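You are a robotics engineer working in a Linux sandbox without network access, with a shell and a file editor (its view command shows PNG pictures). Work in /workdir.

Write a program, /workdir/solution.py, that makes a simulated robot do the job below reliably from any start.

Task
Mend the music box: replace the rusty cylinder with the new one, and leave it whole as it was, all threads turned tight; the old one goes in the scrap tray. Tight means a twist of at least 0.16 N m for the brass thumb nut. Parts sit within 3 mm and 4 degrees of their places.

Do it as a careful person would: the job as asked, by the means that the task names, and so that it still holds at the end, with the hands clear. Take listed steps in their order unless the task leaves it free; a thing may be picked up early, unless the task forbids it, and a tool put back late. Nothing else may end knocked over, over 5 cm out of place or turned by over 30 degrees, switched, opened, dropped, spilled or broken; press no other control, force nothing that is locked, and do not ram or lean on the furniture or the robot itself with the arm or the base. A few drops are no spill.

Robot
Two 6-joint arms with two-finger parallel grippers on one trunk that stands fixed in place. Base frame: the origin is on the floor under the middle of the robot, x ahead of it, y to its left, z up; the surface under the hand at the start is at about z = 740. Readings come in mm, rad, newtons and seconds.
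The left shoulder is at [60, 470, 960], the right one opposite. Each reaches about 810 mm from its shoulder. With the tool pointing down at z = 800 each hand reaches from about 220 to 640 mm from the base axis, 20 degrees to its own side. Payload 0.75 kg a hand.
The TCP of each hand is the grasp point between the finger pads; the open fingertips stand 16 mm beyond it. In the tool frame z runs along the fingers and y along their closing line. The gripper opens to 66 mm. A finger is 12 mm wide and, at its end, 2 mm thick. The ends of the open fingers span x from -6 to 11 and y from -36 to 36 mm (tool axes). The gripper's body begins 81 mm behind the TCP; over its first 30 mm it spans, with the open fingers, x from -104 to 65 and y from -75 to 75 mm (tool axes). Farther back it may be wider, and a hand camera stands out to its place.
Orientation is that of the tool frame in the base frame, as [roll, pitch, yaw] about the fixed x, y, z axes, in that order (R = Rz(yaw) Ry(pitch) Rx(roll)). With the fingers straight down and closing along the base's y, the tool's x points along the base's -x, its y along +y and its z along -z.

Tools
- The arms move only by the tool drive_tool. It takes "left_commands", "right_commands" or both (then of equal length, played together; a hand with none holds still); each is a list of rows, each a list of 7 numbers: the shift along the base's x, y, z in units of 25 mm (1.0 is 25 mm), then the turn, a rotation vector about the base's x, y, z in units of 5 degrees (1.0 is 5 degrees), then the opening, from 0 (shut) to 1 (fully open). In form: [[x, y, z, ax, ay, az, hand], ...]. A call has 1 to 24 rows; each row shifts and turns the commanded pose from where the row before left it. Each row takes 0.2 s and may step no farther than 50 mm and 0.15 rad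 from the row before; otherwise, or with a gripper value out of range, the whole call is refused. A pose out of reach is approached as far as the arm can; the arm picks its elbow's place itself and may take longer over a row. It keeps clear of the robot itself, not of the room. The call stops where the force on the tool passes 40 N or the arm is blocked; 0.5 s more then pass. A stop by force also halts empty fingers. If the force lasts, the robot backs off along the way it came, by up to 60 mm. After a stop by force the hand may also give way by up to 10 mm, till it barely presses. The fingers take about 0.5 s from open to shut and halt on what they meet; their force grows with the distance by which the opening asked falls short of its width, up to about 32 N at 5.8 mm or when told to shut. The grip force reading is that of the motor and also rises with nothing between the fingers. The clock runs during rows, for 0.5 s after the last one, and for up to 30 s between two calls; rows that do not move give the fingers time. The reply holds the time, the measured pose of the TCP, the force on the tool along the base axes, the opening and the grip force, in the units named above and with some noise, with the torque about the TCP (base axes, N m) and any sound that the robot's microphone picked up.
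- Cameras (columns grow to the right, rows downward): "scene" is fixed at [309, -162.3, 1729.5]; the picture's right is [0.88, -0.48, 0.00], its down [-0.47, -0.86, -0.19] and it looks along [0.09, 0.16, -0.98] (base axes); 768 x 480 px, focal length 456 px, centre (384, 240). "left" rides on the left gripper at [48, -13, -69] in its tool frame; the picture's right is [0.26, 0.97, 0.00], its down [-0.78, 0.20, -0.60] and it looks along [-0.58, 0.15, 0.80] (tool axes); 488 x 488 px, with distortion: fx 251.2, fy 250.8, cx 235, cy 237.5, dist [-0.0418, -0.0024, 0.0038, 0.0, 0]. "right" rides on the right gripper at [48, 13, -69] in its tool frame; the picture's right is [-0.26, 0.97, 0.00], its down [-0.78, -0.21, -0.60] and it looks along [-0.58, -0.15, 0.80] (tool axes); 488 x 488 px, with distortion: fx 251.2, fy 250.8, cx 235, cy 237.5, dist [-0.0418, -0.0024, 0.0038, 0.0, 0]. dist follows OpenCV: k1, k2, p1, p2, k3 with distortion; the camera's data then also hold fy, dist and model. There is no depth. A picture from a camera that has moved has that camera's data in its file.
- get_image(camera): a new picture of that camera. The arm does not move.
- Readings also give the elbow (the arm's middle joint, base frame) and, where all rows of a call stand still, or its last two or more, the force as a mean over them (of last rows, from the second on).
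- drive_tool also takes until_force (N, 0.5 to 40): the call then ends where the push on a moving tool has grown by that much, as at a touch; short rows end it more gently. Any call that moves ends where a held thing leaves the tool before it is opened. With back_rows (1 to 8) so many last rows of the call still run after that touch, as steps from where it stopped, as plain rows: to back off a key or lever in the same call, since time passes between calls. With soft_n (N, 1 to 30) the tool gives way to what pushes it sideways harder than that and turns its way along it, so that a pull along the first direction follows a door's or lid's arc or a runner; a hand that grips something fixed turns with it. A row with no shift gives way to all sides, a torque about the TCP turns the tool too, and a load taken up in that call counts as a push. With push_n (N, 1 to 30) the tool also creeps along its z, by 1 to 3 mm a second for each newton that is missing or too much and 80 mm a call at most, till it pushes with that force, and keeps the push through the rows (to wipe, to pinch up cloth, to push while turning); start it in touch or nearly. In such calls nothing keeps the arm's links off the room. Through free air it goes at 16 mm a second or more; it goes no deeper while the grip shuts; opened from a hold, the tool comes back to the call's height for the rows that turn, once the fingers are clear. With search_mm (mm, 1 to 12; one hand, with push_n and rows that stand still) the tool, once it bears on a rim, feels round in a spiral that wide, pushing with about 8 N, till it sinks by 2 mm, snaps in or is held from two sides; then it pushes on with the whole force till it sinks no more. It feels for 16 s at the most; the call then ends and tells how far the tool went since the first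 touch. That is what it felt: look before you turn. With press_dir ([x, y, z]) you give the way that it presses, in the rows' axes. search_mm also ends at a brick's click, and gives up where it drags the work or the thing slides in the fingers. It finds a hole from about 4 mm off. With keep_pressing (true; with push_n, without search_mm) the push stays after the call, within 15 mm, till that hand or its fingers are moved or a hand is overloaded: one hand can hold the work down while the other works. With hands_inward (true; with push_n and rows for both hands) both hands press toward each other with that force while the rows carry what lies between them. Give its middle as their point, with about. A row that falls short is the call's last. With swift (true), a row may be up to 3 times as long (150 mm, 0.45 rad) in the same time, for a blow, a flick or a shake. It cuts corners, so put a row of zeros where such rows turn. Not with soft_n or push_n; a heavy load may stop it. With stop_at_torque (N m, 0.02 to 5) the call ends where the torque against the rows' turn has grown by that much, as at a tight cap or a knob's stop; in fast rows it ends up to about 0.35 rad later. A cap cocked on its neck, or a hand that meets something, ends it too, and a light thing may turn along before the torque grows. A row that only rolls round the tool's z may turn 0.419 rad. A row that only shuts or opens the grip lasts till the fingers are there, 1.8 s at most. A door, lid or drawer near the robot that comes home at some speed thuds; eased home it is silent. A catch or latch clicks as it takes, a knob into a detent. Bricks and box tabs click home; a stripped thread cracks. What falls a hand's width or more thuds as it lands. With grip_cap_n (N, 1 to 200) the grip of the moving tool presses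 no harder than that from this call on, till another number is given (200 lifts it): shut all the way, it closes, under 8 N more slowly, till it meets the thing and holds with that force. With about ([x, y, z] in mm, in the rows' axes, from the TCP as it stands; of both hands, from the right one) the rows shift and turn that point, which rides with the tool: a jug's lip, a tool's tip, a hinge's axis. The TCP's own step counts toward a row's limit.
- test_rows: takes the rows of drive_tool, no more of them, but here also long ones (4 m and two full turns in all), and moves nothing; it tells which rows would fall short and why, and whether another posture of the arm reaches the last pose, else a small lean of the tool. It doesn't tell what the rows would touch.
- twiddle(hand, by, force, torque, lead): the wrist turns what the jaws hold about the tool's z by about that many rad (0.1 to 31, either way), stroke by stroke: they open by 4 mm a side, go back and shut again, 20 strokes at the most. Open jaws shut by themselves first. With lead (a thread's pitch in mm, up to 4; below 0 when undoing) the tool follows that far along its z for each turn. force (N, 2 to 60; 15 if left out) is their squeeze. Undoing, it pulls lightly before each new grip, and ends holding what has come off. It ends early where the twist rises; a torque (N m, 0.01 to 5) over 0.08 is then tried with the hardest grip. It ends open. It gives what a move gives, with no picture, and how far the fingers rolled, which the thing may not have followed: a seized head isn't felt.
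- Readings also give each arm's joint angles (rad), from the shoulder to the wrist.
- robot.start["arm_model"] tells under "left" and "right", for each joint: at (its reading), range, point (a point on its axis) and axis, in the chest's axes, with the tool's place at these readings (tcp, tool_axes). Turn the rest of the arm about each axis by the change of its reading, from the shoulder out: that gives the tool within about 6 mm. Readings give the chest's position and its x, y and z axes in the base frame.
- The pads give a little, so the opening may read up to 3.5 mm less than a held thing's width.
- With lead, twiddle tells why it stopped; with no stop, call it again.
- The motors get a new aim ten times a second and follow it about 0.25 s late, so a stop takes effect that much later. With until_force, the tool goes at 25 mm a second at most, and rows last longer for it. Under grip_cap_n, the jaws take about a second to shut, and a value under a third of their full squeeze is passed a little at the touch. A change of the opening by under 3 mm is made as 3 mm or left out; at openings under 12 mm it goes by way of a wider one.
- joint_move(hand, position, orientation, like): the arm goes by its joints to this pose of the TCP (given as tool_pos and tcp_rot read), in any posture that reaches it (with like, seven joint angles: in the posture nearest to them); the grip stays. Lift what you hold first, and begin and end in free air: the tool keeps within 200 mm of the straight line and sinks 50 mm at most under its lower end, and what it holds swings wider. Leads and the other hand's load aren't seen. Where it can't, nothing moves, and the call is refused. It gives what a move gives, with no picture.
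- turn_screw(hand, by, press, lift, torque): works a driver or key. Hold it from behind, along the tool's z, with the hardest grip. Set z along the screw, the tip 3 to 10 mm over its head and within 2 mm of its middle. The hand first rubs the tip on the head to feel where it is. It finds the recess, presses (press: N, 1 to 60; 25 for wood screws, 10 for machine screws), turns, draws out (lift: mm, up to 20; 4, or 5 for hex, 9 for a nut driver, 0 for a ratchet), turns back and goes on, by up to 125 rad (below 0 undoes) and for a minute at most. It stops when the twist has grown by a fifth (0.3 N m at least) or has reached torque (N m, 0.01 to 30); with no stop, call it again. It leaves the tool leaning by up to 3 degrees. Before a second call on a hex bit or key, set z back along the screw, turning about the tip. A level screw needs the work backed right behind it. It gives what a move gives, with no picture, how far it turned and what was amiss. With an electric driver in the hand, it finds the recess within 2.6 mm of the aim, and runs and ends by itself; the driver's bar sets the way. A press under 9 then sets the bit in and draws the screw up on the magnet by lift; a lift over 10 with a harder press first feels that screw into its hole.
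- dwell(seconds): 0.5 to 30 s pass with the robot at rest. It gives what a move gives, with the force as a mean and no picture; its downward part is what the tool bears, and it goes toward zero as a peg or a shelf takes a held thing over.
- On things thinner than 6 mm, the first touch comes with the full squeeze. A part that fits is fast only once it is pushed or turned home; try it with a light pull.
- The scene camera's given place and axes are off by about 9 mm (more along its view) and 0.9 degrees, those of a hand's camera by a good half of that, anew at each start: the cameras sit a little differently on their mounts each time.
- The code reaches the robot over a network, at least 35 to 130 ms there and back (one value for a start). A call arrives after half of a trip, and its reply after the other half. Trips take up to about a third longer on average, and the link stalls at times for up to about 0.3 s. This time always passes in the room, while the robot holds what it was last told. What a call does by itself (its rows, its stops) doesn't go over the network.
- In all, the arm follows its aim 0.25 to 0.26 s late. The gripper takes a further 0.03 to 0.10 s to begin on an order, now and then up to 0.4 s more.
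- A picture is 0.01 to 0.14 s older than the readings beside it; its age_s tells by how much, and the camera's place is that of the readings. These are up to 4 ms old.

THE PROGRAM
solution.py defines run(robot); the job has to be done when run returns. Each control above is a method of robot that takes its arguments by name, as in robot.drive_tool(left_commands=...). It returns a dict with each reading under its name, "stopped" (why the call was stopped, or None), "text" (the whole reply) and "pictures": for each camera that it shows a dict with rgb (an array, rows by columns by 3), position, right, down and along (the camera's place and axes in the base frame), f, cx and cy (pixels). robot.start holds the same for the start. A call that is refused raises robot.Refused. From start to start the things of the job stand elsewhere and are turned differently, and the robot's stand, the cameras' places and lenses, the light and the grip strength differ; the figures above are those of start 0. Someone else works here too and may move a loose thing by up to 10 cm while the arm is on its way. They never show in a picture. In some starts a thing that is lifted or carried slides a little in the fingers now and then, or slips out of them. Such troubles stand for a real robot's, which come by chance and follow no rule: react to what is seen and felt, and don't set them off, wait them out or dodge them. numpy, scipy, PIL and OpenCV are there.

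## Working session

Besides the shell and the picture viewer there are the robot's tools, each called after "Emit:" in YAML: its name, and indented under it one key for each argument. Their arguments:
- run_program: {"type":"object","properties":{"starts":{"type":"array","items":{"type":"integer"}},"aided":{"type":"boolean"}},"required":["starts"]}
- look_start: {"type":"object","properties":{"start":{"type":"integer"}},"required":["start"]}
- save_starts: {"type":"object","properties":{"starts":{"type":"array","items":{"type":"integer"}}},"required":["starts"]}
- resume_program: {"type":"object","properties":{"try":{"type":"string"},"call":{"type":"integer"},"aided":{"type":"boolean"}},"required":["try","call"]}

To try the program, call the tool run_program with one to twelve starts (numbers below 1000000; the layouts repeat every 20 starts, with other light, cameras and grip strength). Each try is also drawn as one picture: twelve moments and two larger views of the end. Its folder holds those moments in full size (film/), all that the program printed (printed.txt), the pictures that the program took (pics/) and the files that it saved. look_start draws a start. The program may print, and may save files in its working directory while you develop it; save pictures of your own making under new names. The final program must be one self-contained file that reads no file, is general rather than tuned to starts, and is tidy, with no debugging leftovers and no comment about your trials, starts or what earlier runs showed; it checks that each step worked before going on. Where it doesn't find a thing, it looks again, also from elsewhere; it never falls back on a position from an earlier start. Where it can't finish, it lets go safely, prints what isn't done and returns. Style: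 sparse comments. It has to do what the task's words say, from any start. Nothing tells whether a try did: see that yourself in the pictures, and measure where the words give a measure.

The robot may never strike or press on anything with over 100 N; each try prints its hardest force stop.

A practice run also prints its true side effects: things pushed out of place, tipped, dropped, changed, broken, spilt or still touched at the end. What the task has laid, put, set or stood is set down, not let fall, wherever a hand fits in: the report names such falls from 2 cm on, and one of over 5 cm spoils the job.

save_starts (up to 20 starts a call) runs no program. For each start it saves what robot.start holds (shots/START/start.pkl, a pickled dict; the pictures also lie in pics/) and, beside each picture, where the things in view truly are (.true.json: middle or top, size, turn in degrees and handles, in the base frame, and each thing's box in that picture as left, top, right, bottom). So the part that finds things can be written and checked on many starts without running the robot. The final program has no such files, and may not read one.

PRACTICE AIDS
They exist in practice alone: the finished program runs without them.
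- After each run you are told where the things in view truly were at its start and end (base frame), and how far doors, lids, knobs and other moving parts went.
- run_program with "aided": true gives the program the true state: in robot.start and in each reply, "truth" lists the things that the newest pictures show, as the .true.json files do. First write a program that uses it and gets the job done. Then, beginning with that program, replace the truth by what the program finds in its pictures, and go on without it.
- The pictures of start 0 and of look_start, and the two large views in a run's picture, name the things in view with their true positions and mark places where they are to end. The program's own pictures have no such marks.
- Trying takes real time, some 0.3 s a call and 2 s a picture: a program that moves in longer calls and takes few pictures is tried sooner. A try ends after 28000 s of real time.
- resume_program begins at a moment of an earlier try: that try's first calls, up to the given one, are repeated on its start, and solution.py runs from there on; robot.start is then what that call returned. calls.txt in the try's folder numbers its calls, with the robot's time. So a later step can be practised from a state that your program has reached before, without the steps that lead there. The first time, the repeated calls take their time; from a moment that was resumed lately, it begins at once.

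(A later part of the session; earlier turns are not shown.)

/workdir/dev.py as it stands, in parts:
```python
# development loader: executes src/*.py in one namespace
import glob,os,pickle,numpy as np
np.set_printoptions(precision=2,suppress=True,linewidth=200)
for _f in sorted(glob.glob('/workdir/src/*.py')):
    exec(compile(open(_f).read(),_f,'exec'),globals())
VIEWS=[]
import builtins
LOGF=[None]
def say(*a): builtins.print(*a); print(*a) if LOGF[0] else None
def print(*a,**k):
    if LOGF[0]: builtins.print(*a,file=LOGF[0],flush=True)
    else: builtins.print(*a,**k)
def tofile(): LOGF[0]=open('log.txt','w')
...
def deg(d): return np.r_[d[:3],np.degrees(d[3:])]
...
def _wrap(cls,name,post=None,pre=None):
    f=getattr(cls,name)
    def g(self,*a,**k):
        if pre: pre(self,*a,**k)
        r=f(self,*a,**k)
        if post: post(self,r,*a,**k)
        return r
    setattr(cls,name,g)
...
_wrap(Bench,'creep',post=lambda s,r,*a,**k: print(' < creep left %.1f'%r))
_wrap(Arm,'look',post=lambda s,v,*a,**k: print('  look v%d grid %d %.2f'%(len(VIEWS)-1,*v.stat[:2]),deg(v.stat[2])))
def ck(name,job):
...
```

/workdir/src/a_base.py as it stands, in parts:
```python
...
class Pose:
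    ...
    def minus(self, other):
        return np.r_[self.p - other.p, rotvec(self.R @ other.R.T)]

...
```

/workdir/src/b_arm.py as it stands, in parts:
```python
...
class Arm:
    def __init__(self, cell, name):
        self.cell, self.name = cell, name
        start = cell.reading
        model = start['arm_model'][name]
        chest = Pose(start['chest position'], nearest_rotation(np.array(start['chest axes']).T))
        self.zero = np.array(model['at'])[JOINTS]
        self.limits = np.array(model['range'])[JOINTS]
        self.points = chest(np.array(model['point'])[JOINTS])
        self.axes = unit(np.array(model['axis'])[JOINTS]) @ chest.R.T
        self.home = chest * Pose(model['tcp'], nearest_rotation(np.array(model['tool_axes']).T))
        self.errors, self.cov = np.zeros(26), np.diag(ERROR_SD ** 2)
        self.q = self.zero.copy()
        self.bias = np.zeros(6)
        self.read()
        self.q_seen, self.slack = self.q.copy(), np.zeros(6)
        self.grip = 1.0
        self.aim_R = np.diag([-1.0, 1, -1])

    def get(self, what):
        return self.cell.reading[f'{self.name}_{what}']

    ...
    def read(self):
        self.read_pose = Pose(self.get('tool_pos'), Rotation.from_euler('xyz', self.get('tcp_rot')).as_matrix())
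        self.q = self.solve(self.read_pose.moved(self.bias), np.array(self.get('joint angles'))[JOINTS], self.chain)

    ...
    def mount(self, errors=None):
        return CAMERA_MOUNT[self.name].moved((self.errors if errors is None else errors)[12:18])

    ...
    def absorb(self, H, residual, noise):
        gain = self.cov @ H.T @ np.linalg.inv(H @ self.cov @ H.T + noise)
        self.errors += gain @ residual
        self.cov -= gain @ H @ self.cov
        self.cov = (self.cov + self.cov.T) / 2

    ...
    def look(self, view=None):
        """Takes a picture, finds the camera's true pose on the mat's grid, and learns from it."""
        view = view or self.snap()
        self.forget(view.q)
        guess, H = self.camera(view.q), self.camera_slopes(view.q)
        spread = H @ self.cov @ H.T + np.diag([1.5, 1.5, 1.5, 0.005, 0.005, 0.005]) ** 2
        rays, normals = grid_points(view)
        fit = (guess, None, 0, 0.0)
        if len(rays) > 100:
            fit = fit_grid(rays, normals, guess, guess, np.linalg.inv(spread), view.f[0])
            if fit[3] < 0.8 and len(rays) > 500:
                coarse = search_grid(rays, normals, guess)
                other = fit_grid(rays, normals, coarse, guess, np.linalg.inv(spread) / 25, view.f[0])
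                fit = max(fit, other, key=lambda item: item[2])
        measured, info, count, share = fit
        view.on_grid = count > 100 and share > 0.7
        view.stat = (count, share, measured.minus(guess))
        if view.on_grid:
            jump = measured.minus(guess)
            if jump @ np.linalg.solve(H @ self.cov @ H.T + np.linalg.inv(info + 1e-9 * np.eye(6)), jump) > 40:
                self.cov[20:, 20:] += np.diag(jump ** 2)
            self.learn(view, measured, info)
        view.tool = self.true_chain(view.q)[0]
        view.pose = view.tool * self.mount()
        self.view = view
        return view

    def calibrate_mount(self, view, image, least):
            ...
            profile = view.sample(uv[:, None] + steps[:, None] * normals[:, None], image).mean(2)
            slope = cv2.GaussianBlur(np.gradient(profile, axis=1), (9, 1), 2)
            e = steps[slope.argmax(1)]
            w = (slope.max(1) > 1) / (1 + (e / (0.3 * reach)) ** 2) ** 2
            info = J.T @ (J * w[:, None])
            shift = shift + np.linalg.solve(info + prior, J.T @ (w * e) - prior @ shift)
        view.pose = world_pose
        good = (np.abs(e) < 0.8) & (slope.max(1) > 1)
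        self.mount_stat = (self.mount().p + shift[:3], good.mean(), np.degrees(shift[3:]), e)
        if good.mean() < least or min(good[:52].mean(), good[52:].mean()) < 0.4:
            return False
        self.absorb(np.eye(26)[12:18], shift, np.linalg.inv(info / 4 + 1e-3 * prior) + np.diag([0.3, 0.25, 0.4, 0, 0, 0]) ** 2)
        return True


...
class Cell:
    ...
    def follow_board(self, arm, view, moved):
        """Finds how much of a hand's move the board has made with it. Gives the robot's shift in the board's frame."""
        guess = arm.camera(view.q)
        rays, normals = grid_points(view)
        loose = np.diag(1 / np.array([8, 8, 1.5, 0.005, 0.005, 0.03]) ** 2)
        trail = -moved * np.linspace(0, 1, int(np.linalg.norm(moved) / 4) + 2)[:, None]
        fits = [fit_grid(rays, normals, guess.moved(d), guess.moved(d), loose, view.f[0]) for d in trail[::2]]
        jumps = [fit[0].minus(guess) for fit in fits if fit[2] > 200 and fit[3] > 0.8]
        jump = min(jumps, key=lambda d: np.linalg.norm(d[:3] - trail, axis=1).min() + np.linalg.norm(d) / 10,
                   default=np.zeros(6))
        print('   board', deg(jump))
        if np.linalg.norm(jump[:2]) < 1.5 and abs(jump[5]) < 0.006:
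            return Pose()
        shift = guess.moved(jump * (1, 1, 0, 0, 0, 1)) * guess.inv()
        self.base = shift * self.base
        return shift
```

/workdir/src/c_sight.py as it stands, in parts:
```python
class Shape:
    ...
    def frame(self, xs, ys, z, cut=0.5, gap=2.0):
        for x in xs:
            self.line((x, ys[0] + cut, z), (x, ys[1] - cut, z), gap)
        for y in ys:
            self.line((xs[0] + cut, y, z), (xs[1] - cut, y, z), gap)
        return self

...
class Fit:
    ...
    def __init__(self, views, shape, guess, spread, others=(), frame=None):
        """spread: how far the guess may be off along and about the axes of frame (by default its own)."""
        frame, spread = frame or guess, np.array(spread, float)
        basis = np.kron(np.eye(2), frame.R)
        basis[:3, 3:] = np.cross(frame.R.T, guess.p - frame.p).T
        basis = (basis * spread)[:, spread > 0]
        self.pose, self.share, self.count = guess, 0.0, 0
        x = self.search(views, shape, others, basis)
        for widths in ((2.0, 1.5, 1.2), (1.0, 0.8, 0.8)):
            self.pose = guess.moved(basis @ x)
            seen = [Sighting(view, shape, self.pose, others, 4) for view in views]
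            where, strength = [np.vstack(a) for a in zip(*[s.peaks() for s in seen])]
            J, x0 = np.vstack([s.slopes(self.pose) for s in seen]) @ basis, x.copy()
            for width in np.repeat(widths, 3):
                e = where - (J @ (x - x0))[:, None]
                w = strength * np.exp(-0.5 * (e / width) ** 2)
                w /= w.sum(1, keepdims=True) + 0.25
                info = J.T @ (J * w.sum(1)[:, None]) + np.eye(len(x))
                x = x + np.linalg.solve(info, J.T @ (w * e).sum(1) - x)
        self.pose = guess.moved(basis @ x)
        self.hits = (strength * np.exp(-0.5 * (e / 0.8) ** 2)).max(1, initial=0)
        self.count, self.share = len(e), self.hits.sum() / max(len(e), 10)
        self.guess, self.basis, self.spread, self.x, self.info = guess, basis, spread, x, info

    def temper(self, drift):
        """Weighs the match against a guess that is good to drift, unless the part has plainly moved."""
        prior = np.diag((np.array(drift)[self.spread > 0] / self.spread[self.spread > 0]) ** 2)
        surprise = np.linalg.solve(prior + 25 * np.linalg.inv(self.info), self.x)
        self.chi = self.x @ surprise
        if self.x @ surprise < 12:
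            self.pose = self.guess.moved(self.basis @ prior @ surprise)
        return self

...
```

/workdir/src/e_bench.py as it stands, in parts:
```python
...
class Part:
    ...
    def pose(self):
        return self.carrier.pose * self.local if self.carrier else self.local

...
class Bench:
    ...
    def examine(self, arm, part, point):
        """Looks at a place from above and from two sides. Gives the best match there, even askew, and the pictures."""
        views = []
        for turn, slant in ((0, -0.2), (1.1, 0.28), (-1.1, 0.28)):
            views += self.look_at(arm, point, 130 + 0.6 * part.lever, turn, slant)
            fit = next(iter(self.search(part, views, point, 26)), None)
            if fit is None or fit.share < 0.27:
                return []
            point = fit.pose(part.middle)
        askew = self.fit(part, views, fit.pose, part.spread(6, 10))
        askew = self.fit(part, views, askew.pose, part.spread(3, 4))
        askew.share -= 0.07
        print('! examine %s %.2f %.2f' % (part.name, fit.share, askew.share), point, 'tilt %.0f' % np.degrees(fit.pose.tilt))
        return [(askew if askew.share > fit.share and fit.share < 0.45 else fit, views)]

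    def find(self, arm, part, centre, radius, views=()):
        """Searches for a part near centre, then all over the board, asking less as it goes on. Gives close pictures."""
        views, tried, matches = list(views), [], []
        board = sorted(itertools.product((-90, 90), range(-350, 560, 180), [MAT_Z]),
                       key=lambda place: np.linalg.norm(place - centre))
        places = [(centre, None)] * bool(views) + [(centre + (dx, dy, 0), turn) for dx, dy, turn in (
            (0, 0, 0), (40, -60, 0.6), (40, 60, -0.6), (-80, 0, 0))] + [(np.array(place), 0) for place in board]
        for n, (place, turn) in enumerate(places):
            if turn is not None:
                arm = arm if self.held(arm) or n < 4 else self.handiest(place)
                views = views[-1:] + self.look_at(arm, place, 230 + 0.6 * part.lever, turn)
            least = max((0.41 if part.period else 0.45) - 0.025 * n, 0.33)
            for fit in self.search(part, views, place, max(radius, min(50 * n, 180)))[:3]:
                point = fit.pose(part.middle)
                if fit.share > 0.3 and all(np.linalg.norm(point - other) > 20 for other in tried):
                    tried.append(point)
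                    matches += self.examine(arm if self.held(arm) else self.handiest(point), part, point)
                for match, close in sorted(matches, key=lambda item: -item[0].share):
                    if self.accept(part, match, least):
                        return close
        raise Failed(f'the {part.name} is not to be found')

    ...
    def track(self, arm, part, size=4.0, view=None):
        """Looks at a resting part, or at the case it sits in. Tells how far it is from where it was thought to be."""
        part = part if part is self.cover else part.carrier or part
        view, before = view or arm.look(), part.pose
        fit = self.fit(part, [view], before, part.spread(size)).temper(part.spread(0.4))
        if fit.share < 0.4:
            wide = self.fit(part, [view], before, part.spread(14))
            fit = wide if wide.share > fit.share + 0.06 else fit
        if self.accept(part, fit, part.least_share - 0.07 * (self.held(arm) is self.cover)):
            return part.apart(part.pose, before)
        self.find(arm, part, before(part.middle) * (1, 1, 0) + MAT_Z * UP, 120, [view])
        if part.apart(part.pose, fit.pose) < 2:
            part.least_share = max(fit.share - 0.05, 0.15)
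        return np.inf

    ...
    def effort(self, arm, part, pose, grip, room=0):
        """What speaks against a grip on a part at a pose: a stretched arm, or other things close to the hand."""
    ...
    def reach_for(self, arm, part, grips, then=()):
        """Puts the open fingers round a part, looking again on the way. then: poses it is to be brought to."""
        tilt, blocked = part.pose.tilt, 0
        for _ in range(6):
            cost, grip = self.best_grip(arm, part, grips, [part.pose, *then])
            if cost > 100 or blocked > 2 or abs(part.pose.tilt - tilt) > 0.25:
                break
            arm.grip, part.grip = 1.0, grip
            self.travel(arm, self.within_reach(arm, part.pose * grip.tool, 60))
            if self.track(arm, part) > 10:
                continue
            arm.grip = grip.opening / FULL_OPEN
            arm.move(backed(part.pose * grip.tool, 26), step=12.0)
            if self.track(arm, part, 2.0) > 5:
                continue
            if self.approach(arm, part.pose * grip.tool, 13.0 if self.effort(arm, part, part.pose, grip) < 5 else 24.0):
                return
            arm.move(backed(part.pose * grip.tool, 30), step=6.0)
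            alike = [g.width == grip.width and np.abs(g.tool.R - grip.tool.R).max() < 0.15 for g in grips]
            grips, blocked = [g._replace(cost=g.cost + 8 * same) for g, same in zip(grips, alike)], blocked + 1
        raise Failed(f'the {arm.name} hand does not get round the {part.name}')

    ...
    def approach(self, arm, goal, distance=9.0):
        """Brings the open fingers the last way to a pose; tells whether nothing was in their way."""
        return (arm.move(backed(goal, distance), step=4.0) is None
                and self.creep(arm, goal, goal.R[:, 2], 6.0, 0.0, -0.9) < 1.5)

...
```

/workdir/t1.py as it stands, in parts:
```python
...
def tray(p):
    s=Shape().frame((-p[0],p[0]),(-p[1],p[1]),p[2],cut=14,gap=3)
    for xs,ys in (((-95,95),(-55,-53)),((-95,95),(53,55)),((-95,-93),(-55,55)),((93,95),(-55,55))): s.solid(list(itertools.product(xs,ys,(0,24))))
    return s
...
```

```bash
cd /workdir; cat src/f_job.py
```

```text
NUT_GRIP = (0, 0, 29.5)
NUT_GRIPS = [Grip(cost, hand_down(NUT_GRIP, heading), 24.8, opening)
             for cost, opening in ((0, 36), (3, 30)) for heading in np.arange(12) * np.pi / 6]
MOST_LEAN = 0.72
STROKE = 5.3
LIFT = 11.5
TWIST_WANTED, TWIST_ENOUGH = 0.22, 0.185


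def cylinder_grips(shifts=(0, -10, 10, -20, 20)):
    return [Grip(cost + abs(x) / 10, hand_down((2 + x, 0, 11), heading), 25.4, opening)
            for cost, opening in ((0, 38), (3, 31)) for x in shifts for heading in (0, np.pi)]


def bridge_grips(leans=(0,)):
    return [Grip(5 * abs(lean), backed(hand_down((0, 0, 19.5), heading, lean), 9.0), 11.4, 30)
            for heading in (0, np.pi) for lean in leans]


def fallen_nut_grips(tilt):
    """Grips across the head or stem of a nut tipped about its y axis. Leaning ones let the hand turn it farther."""
    grips = []
    for (cost, height, width, opening), lean, depth, heading in itertools.product(
            ((0, 21.4, 24.8, 36), (3, 21.4, 24.8, 30), (2, 7.0, 14.3, 23)),
            (MOST_LEAN, 0.6, 0.4, 0.2, 0, -0.35), (8, 12), (0, np.pi)):
        if height > 16 or tilt - lean > 1.55:
            cost += 30 * (max(tilt - lean, MOST_LEAN) - max(tilt - MOST_LEAN, MOST_LEAN)) + abs(lean) + (depth - 8) / 2
            tool = Pose(height * UP, rot([0, lean - tilt, 0])) * hand_down(depth * UP, heading) * Pose((-2.5, 0, 0))
            grips.append(Grip(cost, tool, width, opening))
    return grips


class Job(Bench):
    def __init__(self, robot):
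        super().__init__(robot)
        self.arm, self.helper = self.cell.arms
        self.home = self.stand = self.way = None

    def steps(self):
        first, second = self.nuts
        return [('find the music box, the new cylinder and the tray', self.survey),
                ('take the cover off', self.take_cover_off),
                ('draw the case within reach', lambda: self.slide_case(self.stand)),
                ('undo the first thumb nut', lambda: self.unscrew(first)),
                ('undo the second thumb nut', lambda: self.unscrew(second)),
                ('take the bridge off', self.take_bridge_off),
                ('put the rusty cylinder in the scrap tray', self.scrap_old),
                ('fit the new cylinder', self.fit_new),
                ('fit the bridge', self.fit_bridge),
                ('tighten the first thumb nut', lambda: self.screw_on(first)),
                ('tighten the second thumb nut', lambda: self.screw_on(second)),
                ('slide the case back', lambda: self.slide_case(self.home)),
                ('put the cover on', self.fit_cover),
                ('take the hands away', lambda: self.retire(self.busy))]

    def attempt(self, step):
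        """Does a step. After a mishap it frees the hands, finds what has fallen and starts the step over."""
        for tries_left in range(5, -1, -1):
            try:
                self.free_hands()
                for part in self.parts:
                    if part.lost:
                        below = part.pose(part.middle) * (1, 1, 0) + MAT_Z * UP
                        self.find(self.handiest(below), part, below, 130)
                return step()
            except Exception as mishap:
                if not tries_left:
                    raise Failed(str(mishap)) from mishap
                print(f'Starting the step over: {mishap}')

    def free_hands(self):
        for arm in self.cell.arms:
            self.feel(arm)
            if self.held(arm):
                self.park(self.held(arm), arm.pose.p)
            elif arm.grip < 1:
                self.back_off(arm, max(arm.opening + 12 * (arm.grip == 0), 30))

    def give_up(self):
        """Puts down what is held, at the worst straight below the hand, and takes the hands away."""
        for again in range(3):
                for arm in filter(self.held, self.cell.arms if again else ()):
                    self.creep(arm, arm.pose.raised(TABLE_Z - arm.pose.p[2]))
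                    self.held(arm).set(self.held(arm).pose)
                self.free_hands()
                return self.busy and self.retire(self.busy)

    def survey(self):
        self.overviews = self.overviews or self.cell.locate()
        self.find(self.helper, self.tray, np.array([0, -230, MAT_Z]), 220)
        self.find(self.helper, self.new, np.array([-40, -230, MAT_Z]), 220, [self.helper.view])
        views = self.find(self.arm, self.cover, np.array([20, 100, MAT_Z + 100]), 200)
        under = self.cover.pose * COVER_SEAT.inv()
        fits = [self.fit(self.case, views, flat(*under.p[:2], MAT_Z, under.yaw + turn), self.case.spread(1.5))
                for turn in (0, np.pi)]
        print('! case', [round(f.share, 2) for f in fits])
        self.case.set(max(fits, key=lambda f: f.share).pose)
        for part in (self.cover, self.bridge, self.old, *self.nuts):
            part.set(self.case.pose * part.seat, self.case)
        self.plan()

    def plan(self):
        """Chooses where the case is to stand for the work. Drawn straight across its length, it would tip."""
        self.home = self.stand = self.case.pose
        self.way = [(CASE, self.home)]
        tools = [seat * hand_down(NUT_GRIP, 0) for seat in NUT_SEATS] + [CYLINDER_SEAT * cylinder_grips()[0].tool]
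        things = self.things(*self.group(self.case), self.cover)
        corners = np.array(list(itertools.product((-119, 143), (-60, 60), [0])))
        room = min(12, clearance(self.way, things) - 0.5)
        inward = unit(np.r_[self.arm.foot - self.home.p[:2], 0])

        def cost(shift):
            stretch = max(self.arm.stretch(self.home.moved(shift) * tool) for tool in tools)
            askew = max(abs(unit(shift) @ self.home.R[:, 1]) - 0.72, 0) + max(0.72 - unit(shift) @ inward, 0)
            return (max(stretch - 550, 0) / 4) ** 2 + np.linalg.norm(shift) * 0.5 + (40 + 1000 * askew) * shift.any()

        for shift in sorted(np.array(list(itertools.product(range(-200, 41, 8), range(-40, 241, 8), [0]))), key=cost):
            way = [(CASE, self.home.moved(shift * t)) for t in np.linspace(1, 0, 7)]
            if not shift.any() or off_mat(way[0][1](corners)).max() < 0 and clearance(way, things) > room:
                self.stand, self.way = way[0][1], way
                return

    def fetch(self, arm, part, grips, then=(), rise=25):
        """Picks a part up. If it lies out of this hand's reach, the other one first puts it between them."""
        if part in self.nuts:
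            self.stand_up(part)
        elif part.shape is CYLINDER and not part.carrier:
            self.roll_to_suit(self.nearest_arm(part.pose.p), part, grips)
        other = self.helper if arm is self.arm else self.arm
        if self.nearest_arm(part.pose.p) is other and self.best_grip(arm, part, grips, [part.pose])[0] > 8:
            self.pick(other, part, grips, rise=rise)
            holds = [(other, [part.as_held]), (arm, grips[:2])]
            between = (arm.foot + other.foot) / 2 + (200, 0)
            self.put(other, part, self.free_spot(part, between, np.pi / 8 * np.arange(-6, 7), holds))
        self.pick(arm, part, grips, then, rise)

    def roll_to_suit(self, arm, cylinder, grips):
        """A cylinder looks the same however it is rolled: takes it to be rolled as suits the hand."""
        roll = np.arctan2(cylinder.pose.R[2, 1], cylinder.pose.R[2, 2])
        poses = [cylinder.pose * Pose(R=rot([angle - roll, 0, 0])) for angle in (0, -0.3, 0.3, -0.56, 0.56)]
        cylinder.set(min(poses, key=lambda pose: 6 * pose.tilt + self.best_grip(arm, cylinder, grips, [pose])[0]))

    def stand_up(self, nut):
        """Sets a fallen nut on its stem, in as many goes as the wrist needs."""
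        for _ in range(6):
            tilt, arm = nut.pose.tilt, self.handiest(nut.pose.p)
            if tilt < 0.3:
                return
            heading = np.arctan2(*nut.pose.R[1::-1, 2]) if tilt < 2.9 else arm.bearing(nut.pose.p)
            nut.set(Pose(nut.pose.p, rot(heading * UP) @ rot([0, tilt, 0])))
            spins = [flat(0, 0, 0, spin) for spin in np.arange(8 if tilt > 2.9 else 1) * np.pi / 4]
            self.pick(arm, nut, [g._replace(tool=spin * g.tool) for g in fallen_nut_grips(tilt) for spin in spins])
            self.park(nut, nut.pose.p)
        raise Failed('a fallen thumb nut does not stand up')

    def knob_grips(self):
        out = self.arm.bearing(self.case.pose.p) - self.case.pose.yaw
        return [Grip(6 * lean + abs(turn), backed(hand_down((0, 0, 87.7), out + turn, lean), 3.3), 20.0, 46)
                for lean in (0, 0.12, 0.24, 0.36, 0.48) for turn in (0, -0.5, 0.5)]

    def park(self, part, near):
        """Puts a held part aside, out of the way of the work to come."""
        arm, keep_free = part.carrier, [(hand_shape(50), self.stand * CYLINDER_SEAT * cylinder_grips()[0].tool)]
        turns, rest, holds = 0.4 * np.arange(-4, 5) if part.period else [0], None, []
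        if part is self.cover:
            near, keep_free = np.array([20, MAT_CENTRE[1] + MAT_HALF[1] + 70]), keep_free + self.way
        elif part in self.nuts and part.local.tilt < 2.9:
            part.local = part.local * flat(0, 0, 0, np.arctan2(*part.local.R[2, 1::-1]))
            turns = np.pi / 6 * np.arange(-5, 7)
            rest = tipped(NUT, (0, max(np.pi - part.local.tilt - MOST_LEAN, 0), 0))
            if rest.tilt > 0.3:
                holds = [(arm, [g._replace(tool=g.tool.raised(25)) for g in fallen_nut_grips(rest.tilt)[:2]])]
        self.put(arm, part, self.free_spot(part, near, turns, [(arm, [part.as_held])] + holds, keep_free, rest))

    def take_cover_off(self):
        self.pick(self.arm, self.cover, self.knob_grips(), rise=80 if self.cover.carrier else 40)
        self.plan()
        self.park(self.cover, None)

    def slide_case(self, goal):
        """Draws the case over the board by its bridge."""
        arm, case = self.arm, self.case
        for _ in range(3):
            if np.linalg.norm(goal.p - case.pose.p) < 18:
                return
            grips = bridge_grips((0, 0.15, -0.15, 0.3, -0.3, 0.45, -0.45))
            self.reach_for(arm, self.bridge, grips, [goal * BRIDGE_SEAT])
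            if self.close(arm, self.bridge):
                self.draw(goal)
                arm.relax()
            self.let_go(arm, self.bridge, carrier=case)
            self.track(arm, case)
        if np.linalg.norm(goal.p - case.pose.p) > 30:
            raise Failed('the case does not slide')

    def draw(self, goal):
        """The hand bears half the weight, so that the board stays put, and leads sideways, where the arm is soft."""
        arm, case, level = self.arm, self.case, self.arm.pose.p[2]
        way = unit(goal.p - case.pose.p)
        for _ in range(90):
            before, left = arm.pose, goal.p - case.pose.p
            out = unit(np.r_[before.p[:2] - arm.foot, 0])
            axes = np.array([out, np.cross(UP, out), UP]).T
            if left @ out * np.sign(way @ out) < 1.0:
                return
            aim, pull = unit(left + 8 * way) @ axes, -arm.force @ axes
            lead = (6.5 * aim + LIFT * UP - pull) * (0, 2.2, 0.2)
            lead[2] = min(lead[2], level + 3.5 - before.p[2])
            step = aim * min(np.linalg.norm(left), 8) * (abs(lead[1]) < 7 and lead[2] < 1.2)
            turn = np.clip(0.3 * wrap(goal.yaw - case.pose.yaw), -0.012, 0.012) * step.any()
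            stopped = arm.nudge(np.r_[axes @ (step + lead), 0, 0, turn * (abs(arm.get('torque')[2]) < 0.2)])
            moved = (arm.pose.p - before.p) * (1, 1, 0)
            print('   draw', left @ axes, 'pull', pull, 'cmd', step + lead, 'moved', moved @ axes, 'z %.1f op %.1f' % (arm.pose.p[2], arm.opening))
            if stopped or abs(arm.opening - self.bridge.grip.width) > 1.3:
                return
            if np.linalg.norm(moved) > 1:
                view = arm.snap()
                shift = self.cell.follow_board(arm, view, moved)
                if off_mat(self.cover.pose.p) > 0:
                    self.cover.set(shift * self.cover.pose)
                case.set(shift * case.pose.moved(moved))
                if not self.accept(case, self.fit(case, [arm.look(view)], case.pose, case.spread(4)), 0.3):
                    return

    def wrist_at(self, point, angle):
        """The upright tool at a point, turned so that the last joint stands at this angle."""
        tool = hand_down(point, self.arm.bearing(point))
        q = self.arm.joints_for(tool)
        if q is None:
            raise Failed('a thumb nut is out of reach')
        return hand_down(point, self.arm.bearing(point) + angle - q[5])

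    def on_stud(self, nut):
        """Whether a nut is on its stud. If so, it goes with the case."""
        off = (self.case.pose * nut.seat).inv() * nut.pose
        if np.linalg.norm(off.p[:2]) > 3 or abs(off.p[2] - 3) > 5.5 or off.tilt > 0.25:
            return False
        nut.set(self.case.pose * nut.seat.raised(off.p[2]), self.case)
        return True

    def reach_for_stud(self, nut, angle):
        tool = nut.pose.inv() * self.wrist_at(nut.pose(NUT_GRIP), angle)
        self.reach_for(self.arm, nut, [NUT_GRIPS[0]._replace(tool=tool)])

    def regrip(self, nut, angle):
        """Lets go of a nut on its stud, winds the wrist back above it and takes it again. Tells how high it stands."""
        arm = self.arm
        arm.set_grip(NUT_GRIPS[0].opening)
        arm.move(arm.pose.raised(19), step=8.0)
        if abs(angle - arm.q[5]) > 0.05:
            arm.roll(angle - arm.q[5])
        self.track(arm, self.case, 1.5)
        fit = self.fit(nut, [arm.view], nut.pose, (0.5, 0.5, 2.0, 0, 0, 0))
        print('measured %.1f %.1f' % (fit.pose.p[2] - (self.case.pose * nut.seat).p[2], nut.local.p[2] - nut.seat.p[2]))
        nut.local = nut.local.raised(0.5 * (fit.pose.p[2] - nut.pose.p[2]))
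        tool = self.wrist_at(nut.pose(NUT_GRIP), angle)
        if np.linalg.norm((tool.p - arm.pose.p)[:2]) > 12 or not self.approach(arm, tool):
            arm.move(arm.pose.raised(19), step=8.0)
            self.reach_for_stud(nut, angle)
        if not self.close(arm, nut):
            nut.set(nut.pose)
            nut.lost = True
            raise Failed('the fingers do not close on a thumb nut')
        return nut.local.p[2] - nut.seat.p[2]

    def comes_off(self):
        """Tries the held nut with a light pull."""
        arm, start = self.arm, self.arm.pose
        arm.move(start.raised(1.5))
        for _ in range(8):
            if arm.force[2] < -7.5:
                break
            if arm.pose.p[2] > start.p[2] + 4:
                return True
            arm.nudge(np.r_[1.5 * UP, 0, 0, 0])
        arm.relax()
        return False

    def unscrew(self, nut):
        if self.on_stud(nut):
            self.turn_off(nut)
        else:
            self.fetch(self.arm, nut, NUT_GRIPS)
        self.park(nut, self.case.pose(nut.seat.p) + (0, 140, 0))

    def turn_off(self, nut):
        arm = self.arm
        self.reach_for_stud(nut, -STROKE / 2)
        for _ in range(14):
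            height = self.regrip(nut, -STROKE / 2)
            arm.roll(STROKE)
            nut.local = nut.seat.raised(min(height + STROKE / 2 / np.pi, 6.5))
            grip = arm.pose.inv() * nut.pose
            if height > 4.9 and self.comes_off():
                nut.set(arm.pose * grip, arm)
                return self.lift(arm, 20)
        raise Failed('a thumb nut does not come off')

    def take_bridge_off(self):
        self.fetch(self.arm, self.bridge, bridge_grips(), rise=30)
        self.park(self.bridge, self.case.pose.p + (0, 140, 0))

    def scrap_old(self):
        arm, old = self.helper, self.old
        self.fetch(arm, old, cylinder_grips([0]) if old.carrier else cylinder_grips(), rise=40)
        for _ in range(3):
            self.travel(arm, self.within_reach(arm, self.tray_spot() * old.local.inv(), 70))
            if self.track(arm, self.tray) < 10:
                break
        self.put(arm, old, self.tray_spot())
        self.track(arm, self.tray, view=arm.view)
        if np.any(np.abs((self.tray.pose.inv() * old.pose)([(-58, 0, 0), (58, 0, 0)])) > (94, 54, 26)):
            raise Failed('the rusty cylinder does not lie in the tray')

    def tray_spot(self):
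        tray, old = self.tray.pose, self.old
        beds = [tray * flat(x, y, TRAY_FLOOR, yaw) * LYING
                for x, y, yaw in itertools.product((0, -15, 15), (0, -12, 12), (0, np.pi))]
        return min(beds, key=lambda bed: self.effort(self.helper, old, bed, old.as_held)
                   + np.linalg.norm(bed.p[:2] - tray.p[:2]) / 10 + 0.1 * abs(wrap(bed.yaw - old.pose.yaw)))

    def fit_new(self):
        self.fetch(self.arm, self.new, cylinder_grips(), [self.case.pose * CYLINDER_SEAT])
        self.install(self.arm, self.new, 19, 45)

    def fit_bridge(self):
        self.fetch(self.arm, self.bridge, bridge_grips(), [self.case.pose * BRIDGE_SEAT])
        self.install(self.arm, self.bridge, 13, 30)

    def start_nut(self, nut):
        """Sets a nut on its stud and gives it a first turn, till it holds against a light pull."""
        arm = self.arm
        self.fetch(arm, nut, NUT_GRIPS)
        for _ in range(4):
            tool = self.wrist_at((self.case.pose * nut.seat)(NUT_GRIP), STROKE / 2)
            self.seat(arm, nut, 8, 30, 6.5, (tool * nut.local).yaw - self.case.pose.yaw)
            arm.nudge(np.r_[-1.5 * UP, 0, 0, 0])
            arm.roll(-STROKE, stop_at_torque=0.12)
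            self.feel(arm)
            if not self.comes_off():
                return nut.set(self.case.pose * nut.seat.raised(5.7), self.case)
            self.lift(arm, 20)
        raise Failed('a thumb nut does not take on its thread')

    def twist(self):
        readings = [self.arm.get('torque')[2]]
        for _ in range(2):
            self.arm.rest(1)
            readings.append(self.arm.get('torque')[2])
        return np.mean(readings)

    def tighten(self, idle):
        """Turns the held nut on in small steps till it is tight or the pads slip. Tells the twist reached."""
        arm, twists = self.arm, [0.0]
        start = arm.pose
        for _ in range(20):
            arm.roll(-0.05)
            twists.append(self.twist() - idle)
            if np.mean(twists[-2:]) > TWIST_WANTED or np.linalg.norm((arm.pose.p - start.p)[:2]) > 2.0:
                break
        print('twists', np.round(twists, 3), 'idle', idle, 'grip', arm.get('finger_force'))
        return np.convolve(twists, [0.5, 0.5], 'valid').max()

    def screw_on(self, nut):
        arm, idle, stops = self.arm, [0.03], 0
        if self.on_stud(nut) and nut.local.p[2] < nut.seat.p[2] + 4.5:
            self.reach_for_stud(nut, STROKE / 2)
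        else:
            if nut.carrier:
                self.unscrew(nut)
            self.start_nut(nut)
        for _ in range(18):
            height = self.regrip(nut, STROKE / 2)
            print('height', height)
            if stops and height < 1.3:
                if self.tighten(max(np.median(idle), 0.02)) > TWIST_ENOUGH:
                    return self.let_go(arm, nut, carrier=self.case)
                continue
            if stops > 2:
                self.unscrew(nut)
                raise Failed('a thumb nut binds on its thread')
            start = arm.q[5]
            stops = stops + 1 if arm.roll(-STROKE, 0.4 if height > 1.6 else 0.13, stop_at_torque=0.08) else 0
            nut.local = nut.seat.raised(max(height - (start - arm.q[5]) / 2 / np.pi, 0))
            if height > 1.6 and not stops:
                idle.append(self.twist())
        raise Failed('a thumb nut does not turn tight')

    def fit_cover(self):
        self.pick(self.arm, self.cover, self.knob_grips(), [self.case.pose * COVER_SEAT])
        self.install(self.arm, self.cover, 6.2, 80)


def run(robot):
    job = Job(robot)
    steps = job.steps()
    for done, (_, step) in enumerate(steps):
        try:
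            job.attempt(step)
        except Failed as reason:
            job.give_up()
            print(f'Gave up: {reason}. Not done: {"; ".join(what for what, _ in steps[done:])}.')
            return
    print('The music box is mended and the rusty cylinder is in the scrap tray.')
```

```bash
cd /workdir; cat chaos.py sol_chaos.py digest.py; cat dry.py; cat t8.py; sed -n 84,92p src/b_arm.py
```

```text
"""dev only: lets go of the carried part at a random point of some carries"""
from dev import *
import dev
def arm_chaos(j,seed,plan):
    """plan: {step name: probability}"""
    rng=np.random.default_rng(seed); st={'step':None,'armed':False,'in':False}
    chosen={k for k,p in plan.items() if rng.random()<p}
    g0=dev._guard
    def guard(j_,name,step):
        f=g0(j_,name,step)
        def g():
            if st['step']!=name: st['step']=name; st['armed']=name in chosen; st['skip']=int(rng.random()<0.5) if name=='scrap' else int(rng.random()<0.8) if name=='new' else 0
            return f()
        return g
    dev._guard=guard
    t0=Bench.travel
    def travel(self,arm,goal):
        part=self.held(arm)
        if part and st['armed'] and np.linalg.norm(goal.p-arm.pose.p)>60:
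            if st['skip']: st['skip']-=1
            else:
                st['in']=(arm.pose.p.copy(),goal.p.copy(),rng.uniform(0.03,0.97),part)
        try: return t0(self,arm,goal)
        finally: st['in']=False
    Bench.travel=travel
    d0=Arm.drive
    def drive(self,rows,**o):
        if not st['in'] or not st['armed'] or self.grip: return d0(self,rows,**o)
        a,b,f,part=st['in']; rows=np.array(rows)
        P=self.pose.p+np.cumsum(rows[:,:3],0)*25@self.cell.base.R.T
        hit=np.nonzero(((P-a)[:,:2]@(b-a)[:2])/((b-a)[:2]@(b-a)[:2]+1e-6)>f)[0]
        if not len(hit): return d0(self,rows,**o)
        k=hit[0]; st['armed']=False; rows=rows[:k+2]
        for r in rows: self.aim_R=rot(np.radians(5)*r[3:])@self.aim_R
        full=[[float(v) for v in r]+[0.0 if i<k else (part.grip.width+7)/66] for i,r in enumerate(rows)]
        self.call('drive_tool',**{self.name+'_commands':full})
        self.rest(3); self.slack=np.zeros(6)
        c=(j.case.pose.inv()*part.pose).p
        say('--- drop',st['step'],'at',np.round(part.pose.p),'in case',np.round(c),'call',j.cell.robot.n)
        return {'stopped':'left the tool'}
    Arm.drive=drive
import sys; sys.path.insert(0,'/workdir')
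from chaos import *
def run(robot):
    tofile(); j=Job(Counter(robot))
    arm_chaos(j,int(abs(sum(robot.start['left_tool_pos']))*1000)%100000,dict(open=.25,nut0=.2,nut1=.2,bridge=.5,scrap=.5,new=.5,bridge2=.5,on0=.3,on1=.3,cover=.6))
    play(j)
"""short digest of a run's log: python3 digest.py 029_start200"""
import sys,re,glob
for pat in sys.argv[1:]:
  for d in sorted(glob.glob(f'/workdir/runs/{pat}*')):
    print('=====',d[14:]); out=[]
    for l in open(d+'/log.txt'):
        l=l.rstrip()
        m=re.match(r'   fit v(\d+) (.{8}) s(\S+) share (\S+) n +(\d+) d (.*)',l)
        if m:
            d_=[float(x) for x in m[6].replace('|','').split()]; s=float(m[3]); sh=float(m[4])
            if s!=5 and s!=1.5 and (max(map(abs,d_[:3]))>4 or max(map(abs,d_[3:]))>4 or sh<.27): out.append('[v%s %s s%g %.2f %s]'%(m[1],m[2].strip(),s,sh,' '.join('%.0f'%x for x in d_)))
        elif l.startswith('== checkpoint'): w=l.split(); print(w[2],w[4],' '.join(out),end=' | '); out=[]
        elif 'stopped' in l and 'torque' not in l: out.append('STOP '+l.split()[0]+l[l.index('stopped')+7:][:70])
        elif l.startswith(' > reach_for'): out.append('R')
        elif l.startswith(' > find'): out.append('FIND')
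        elif l.startswith(' < creep'):
            x=float(l.split()[-1])
            if abs(x)>1.5: out.append('left%.1f'%x)
        elif l.startswith('height'): out.append('h%.1f'%float(l.split()[1]))
        elif l.startswith('twists'): out.append('tw'+' '.join(l[l.index('[')+1:l.index(']')].split()[-3:])+' g'+l.split()[-1])
        elif l.startswith('  look'):
            w=l.split()
            if int(w[3])<100 or float(w[4])<.75: out.append('(%s grid %s %s)'%(w[1],w[3],w[4]))
        elif l.startswith('! examine'): out.append('ex '+' '.join(l[10:l.index('[')].split()[-3:]))
        elif l.startswith('! found'): out.append('' if 'tilt 0' in l or l.endswith('tilt 1') else l)
        elif l.startswith('! installed'): out.append('off'+l.split()[-5]+'/'+l.split()[-3])
        elif l.startswith('! case'): out.append('case'+'/'.join(re.findall(r'0\.\d+',l)))
        elif l.startswith(('FAILED','step','!')): out.append(l)
    print(' '.join(out))
"""kinematic dry run of the planning on all layouts"""
import sys,io,contextlib,time
import dev
from lay import *
class R:
    def __init__(s,st): s.start=st; s.n=0
def fake_follow(self,path,loaded=False,**k):
    for P in path:
        self.q=self.solve(P,self.q+DROOP,self.chain)-DROOP; TR.append((self.name,self.pose.p))
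    return None
def fake_steer(self,goal,**k):
    a=self.pose; self.q=goal.copy(); TR.append((self.name,a.p,self.pose.p)); return None
Arm.steer=fake_steer; Arm.relax=lambda s:None; Arm.settle=lambda s,p,*a,**k: s.move(p)
def fake_roll(s,a,**k): s.q[5]+=a
Arm.roll=fake_roll
def fake_grip(s,w,**k): s.grip=w/66
Arm.set_grip=fake_grip; Arm.rest=lambda s,*a,**k:None
Arm.opening=property(lambda s:s.grip*66 if s.grip else 25.)
Arm.look=lambda s,*a:None; Arm.view=None
Bench.track=lambda s,*a,**k:0; Bench.inspect=lambda s,*a:None; Bench.feel=lambda s,*a:None
def fake_close(s,arm,part): arm.grip=0; return True
Bench.close=fake_close
def fake_creep(s,arm,goal,*a,**k): arm.move(goal); return 0
Bench.creep=fake_creep
class FF:
    share=1;count=0;chi=0
    def __init__(s,p): s.pose=p
    def temper(s,*a): return s
Bench.fit=lambda s,part,v,g,*a,**k:FF(g); Bench.clutter=lambda s,*a:0
Job.regrip=lambda s,nut,a:(s.arm.move(s.wrist_at(nut.pose(NUT_GRIP),a)),6.)[1]
Bench.find=lambda s,*a,**k:None
def fake_draw(s,goal):
    t=s.arm.pose.moved(goal.p-s.case.pose.p); s.case.set(goal); s.arm.move(t)
Job.draw=fake_draw; Job.comes_off=lambda s:True
def fake_screw(s,nut):
    Job.comes_off=lambda s:False
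    s.start_nut(nut); s.regrip(nut,2.65); s.let_go(s.arm,nut,s.case.pose*nut.seat,s.case)
    Job.comes_off=lambda s:True
Job.screw_on=fake_screw; Arm.nudge=lambda s,*a:None
def setup(s,jit=None):
    B,t,case,fl,fr=layout(s); st=pickle.load(open(f'/workdir/shots/{s}/start.pkl','rb'))
    j=Job(R(st)); j.cell.base=B.inv()
    j.arm,j.helper=j.cell.arms
    n=t['new cylinder']; tr=t['scrap tray']; tr=flat(*tr.p[:2],746,tr.yaw)
    if jit: case,n,tr=jit(j,case,n,tr)
    j.case.set(case); j.home=case; j.new.set(n); j.tray.set(tr)
    for part, seat in zip((j.cover, j.bridge, j.old, *j.nuts),(COVER_SEAT, BRIDGE_SEAT, CYLINDER_SEAT, *NUT_SEATS)): part.set(case * seat, j.case)
    return j
def draw(j,im,col,parts=None):
    px=lambda P:np.round(np.c_[(640-P[:,1])*.34,(250-P[:,0])*.34]).astype(np.int32)
    for sh,po in parts:
        if sh is FITTINGS:
            for q in px(sh.skin): im[q[1],q[0]]=col
        else: cv2.polylines(im,[cv2.convexHull(px(po(sh.skin)))],True,col)
    return px
TR=[]
def one(s,jit=None):
    j=setup(s,jit); TR.clear(); im=np.zeros((170,370,3),np.uint8); msg='ok'; t0=time.time()
    px=draw(j,im,(110,110,110),j.things()); cv2.polylines(im,[px(np.array([[-180,-420],[180,-420],[180,440],[-180,440]]))],True,(60,60,255))
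    def snap(col,*ps): draw(j,im,col,[(p.shape,p.pose) for p in ps])
    try:
        with contextlib.redirect_stdout(io.StringIO()):
            j.retire(j.helper)
            j.take_cover_off(); snap((255,120,0),j.cover)
            j.slide_case(j.stand); snap((255,255,255),j.case)
            for nut in j.nuts: j.unscrew(nut); snap((255,255,0),nut)
            j.take_bridge_off(); snap((0,255,255),j.bridge)
            j.scrap_old(); snap((255,0,0),j.old)
            j.fit_new(); j.fit_bridge()
            if hasattr(j,'screw_on'):
                Job.run_down=lambda s,nut,seat:s.let_go(s.arm,nut,s.case.pose*seat,s.case)
                for nut in j.nuts: j.screw_on(nut)
                j.slide_case(j.home); j.fit_cover(); j.retire(j.arm)
    except Failed as e: msg=str(e)
    cv2.putText(im,f'{s} {msg}',(2,10),0,.35,(255,255,0))
    print(s,msg,'shift',getattr(j,'stand',j.home).p[:2]-j.home.p[:2],'%.0fs'%(time.time()-t0),flush=True)
    return im
if __name__=='__main__':
    S=[int(a) for a in sys.argv[1:]] or range(20)
    sheet([one(s) for s in S],4)
from calcyl import *
r=sys.argv[1]; ix=[int(a) for a in sys.argv[2:]]
ims=[]
for i in ix:
    im=(255*(V(r,i).rgb/255.)**.7).astype(np.uint8); im=cv2.resize(im,(400,400),interpolation=cv2.INTER_AREA); cv2.putText(im,str(i),(4,16),0,.6,(255,255,0),2); ims.append(im)
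sheet(ims,4)
        """How far the wrist is from the shoulder with the tool at this pose."""
        return np.linalg.norm(pose((0, 0, -200)) - self.cell.base(self.points[1] + self.errors[6:9]))

    def bearing(self, point):
        return np.arctan2(*(point[:2] - self.foot)[::-1])

    def solve(self, pose, q, chain):
        q = q.copy()
        for _ in range(40):
```

```bash
cd /workdir; cp -r src src_bak039; grep -n "on_grid\|\.stat\b\|mount_stat\|\.chi\b\|\.hits\|print(" src/*.py; awk 'length>120{print FILENAME":"FNR": "length}' src/*.py
python3 - <<'E'
import re
def sub(f,a,b):
    s=open(f).read(); assert s.count(a)==1,(f,a,s.count(a)); open(f,'w').write(s.replace(a,b))
f='src/b_arm.py'
sub(f,"""        view.on_grid = count > 100 and share > 0.7
        view.stat = (count, share, measured.minus(guess))
        if view.on_grid:
""","""        if count > 100 and share > 0.7:
""")
sub(f,"        self.mount_stat = (self.mount().p + shift[:3], good.mean(), np.degrees(shift[3:]), e)\n","")
sub(f,"        self.absorb(np.eye(26)[12:18], shift, np.linalg.inv(info / 4 + 1e-3 * prior) + np.diag([0.3, 0.25, 0.4, 0, 0, 0]) ** 2)\n",
"""        noise = np.linalg.inv(info / 4 + 1e-3 * prior) + np.diag([0.3, 0.25, 0.4, 0, 0, 0]) ** 2
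        self.absorb(np.eye(26)[12:18], shift, noise)
""")
sub(f,"        print('   board', deg(jump))\n","")
sub(f,'"""Finds how much of a hand\'s move the board has made with it. Gives the robot\'s shift in the board\'s frame."""','"""Finds how much of a hand\'s move the board has shared. Gives the robot\'s shift in the board\'s frame."""')
sub(f,"        self.aim_R = np.diag([-1.0, 1, -1])\n","        self.aim_R = np.diag([-1.0, 1, -1])\n        self.view = None\n")
f='src/c_sight.py'
sub(f,"""        self.hits = (strength * np.exp(-0.5 * (e / 0.8) ** 2)).max(1, initial=0)
        self.count, self.share = len(e), self.hits.sum() / max(len(e), 10)
""","""        hits = (strength * np.exp(-0.5 * (e / 0.8) ** 2)).max(1, initial=0)
        self.count, self.share = len(e), hits.sum() / max(len(e), 10)
""")
sub(f,"        self.chi = self.x @ surprise\n","")
f='src/e_bench.py'
s=open(f).read(); s=re.sub(r"        print\('! .*\n","",s); open(f,'w').write(s)
sub(f,'"""Looks at a place from above and from two sides. Gives the best match there, even askew, and the pictures."""','"""Looks at a place from above and from two sides. Gives the best match there with the pictures."""')
sub(f,'"""Searches for a part near centre, then all over the board, asking less as it goes on. Gives close pictures."""','"""Searches near centre, then all over the board, asking less as it goes on. Gives close pictures."""')
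sub(f,'"""Looks at a resting part, or at the case it sits in. Tells how far it is from where it was thought to be."""','"""Looks at a resting part, or at the case it sits in. Tells how far off it was thought to be."""')
sub(f,"""            if self.approach(arm, part.pose * grip.tool, 13.0 if self.effort(arm, part, part.pose, grip) < 5 else 24.0):
""","""            roomy = self.effort(arm, part, part.pose, grip) < 5
            if self.approach(arm, part.pose * grip.tool, 13.0 if roomy else 24.0):
""")
f='src/f_job.py'
s=open(f).read(); s=re.sub(r" +print\('(! case|   draw|measured|twists|height).*\n","",s); open(f,'w').write(s)
s=open('dev.py').read()
s=s.replace("""_wrap(Arm,'look',post=lambda s,v,*a,**k: print('  look v%d grid %d %.2f'%(len(VIEWS)-1,*v.stat[:2]),deg(v.stat[2])))""",
"""_fg=fit_grid; _last=[0,0,np.zeros(6)]
def fit_grid(rays,normals,pose,prior,*a):
    r=_fg(rays,normals,pose,prior,*a)
    if r[2]>=_last[0]: _last[:]=r[2],r[3],r[0].minus(prior)
    return r
def _clr(*a,**k): _last[:]=0,0,np.zeros(6)
_wrap(Arm,'look',pre=_clr,post=lambda s,v,*a,**k: print('  look v%d grid %d %.2f'%(len(VIEWS)-1,*_last[:2]),deg(_last[2])))""")
s+="""
_wrap(Job,'regrip',post=lambda s,r,*a: print('height',r))
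_wrap(Job,'tighten',post=lambda s,r,idle: print('twists [%.3f] idle %.3f grip'%(r,idle),s.arm.get('finger_force')))
_wrap(Bench,'examine',post=lambda s,r,arm,part,point: [print('! examine %s n%d %.2f t%.0f'%(part.name,f.count,f.share,np.degrees(f.pose.tilt)),f.pose(part.middle)) for f,_ in r])
"""
open('dev.py','w').write(s)
open('build.py','w').write('''import glob
parts=[open(f).read().strip('\\n') for f in sorted(glob.glob('/workdir/src/*.py'))]
head='"""Mends the music box: swaps its rusty cylinder for the new one and puts the old one in the scrap tray."""\\n'
open('/workdir/solution.py','w').write(head+'\\n\\n\\n'.join(parts)+'\\n')
''')
E
python3 build.py; cp solution.py final_040.py; python3 -c "import solution"; python3 -m pyflakes solution.py 2>&1 | head; awk 'length>120{print FILENAME":"FNR": "length}' solution.py; grep -n "print(" solution.py; grep -n "#" solution.py; wc solution.py
```

```text
src/b_arm.py:256:        view.on_grid = count > 100 and share > 0.7
src/b_arm.py:257:        view.stat = (count, share, measured.minus(guess))
src/b_arm.py:258:        if view.on_grid:
src/b_arm.py:305:        self.mount_stat = (self.mount().p + shift[:3], good.mean(), np.degrees(shift[3:]), e)
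src/b_arm.py:378:        print('   board', deg(jump))
src/c_sight.py:180:        self.hits = (strength * np.exp(-0.5 * (e / 0.8) ** 2)).max(1, initial=0)
src/c_sight.py:181:        self.count, self.share = len(e), self.hits.sum() / max(len(e), 10)
src/c_sight.py:188:        self.chi = self.x @ surprise
src/e_bench.py:169:        print('! examine %s %.2f %.2f' % (part.name, fit.share, askew.share), point, 'tilt %.0f' % np.degrees(fit.pose.tilt))
src/e_bench.py:475:        print('! installed', part.name, 'off %.1f share %.2f chi %.0f' % (part.apart(fit.pose, part.pose), fit.share, fit.chi))
src/f_job.py:69:                print(f'Starting the step over: {mishap}')
src/f_job.py:97:        print('! case', [round(f.share, 2) for f in fits])
src/f_job.py:214:            print('   draw', left @ axes, 'pull', pull, 'cmd', step + lead, 'moved', moved @ axes, 'z %.1f op %.1f' % (arm.pose.p[2], arm.opening))
src/f_job.py:255:        print('measured %.1f %.1f' % (fit.pose.p[2] - (self.case.pose * nut.seat).p[2], nut.local.p[2] - nut.seat.p[2]))
src/f_job.py:362:        print('twists', np.round(twists, 3), 'idle', idle, 'grip', arm.get('finger_force'))
src/f_job.py:375:            print('height', height)
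src/f_job.py:403:            print(f'Gave up: {reason}. Not done: {"; ".join(what for what, _ in steps[done:])}.')
src/f_job.py:405:    print('The music box is mended and the rusty cylinder is in the scrap tray.')
src/b_arm.py:308: 127
src/e_bench.py:169: 125
src/e_bench.py:475: 127
src/f_job.py:214: 147
python3.13: No module named pyflakes
1545:                print(f'Starting the step over: {mishap}')
1874:            print(f'Gave up: {reason}. Not done: {"; ".join(what for what, _ in steps[done:])}.')
1876:    print('The music box is mended and the rusty cylinder is in the scrap tray.')
270:# Errors of an arm: joint zeros, foot, camera mount, sag, and a remainder that depends on the posture.
276:# Outlines of an open finger's end: the tip's edge, the pad's front edge, the back.
995:# A way to hold a part: the tool's pose in the part's axes, the width held and the opening to go round it.
 1876 11427 93003 solution.py
```

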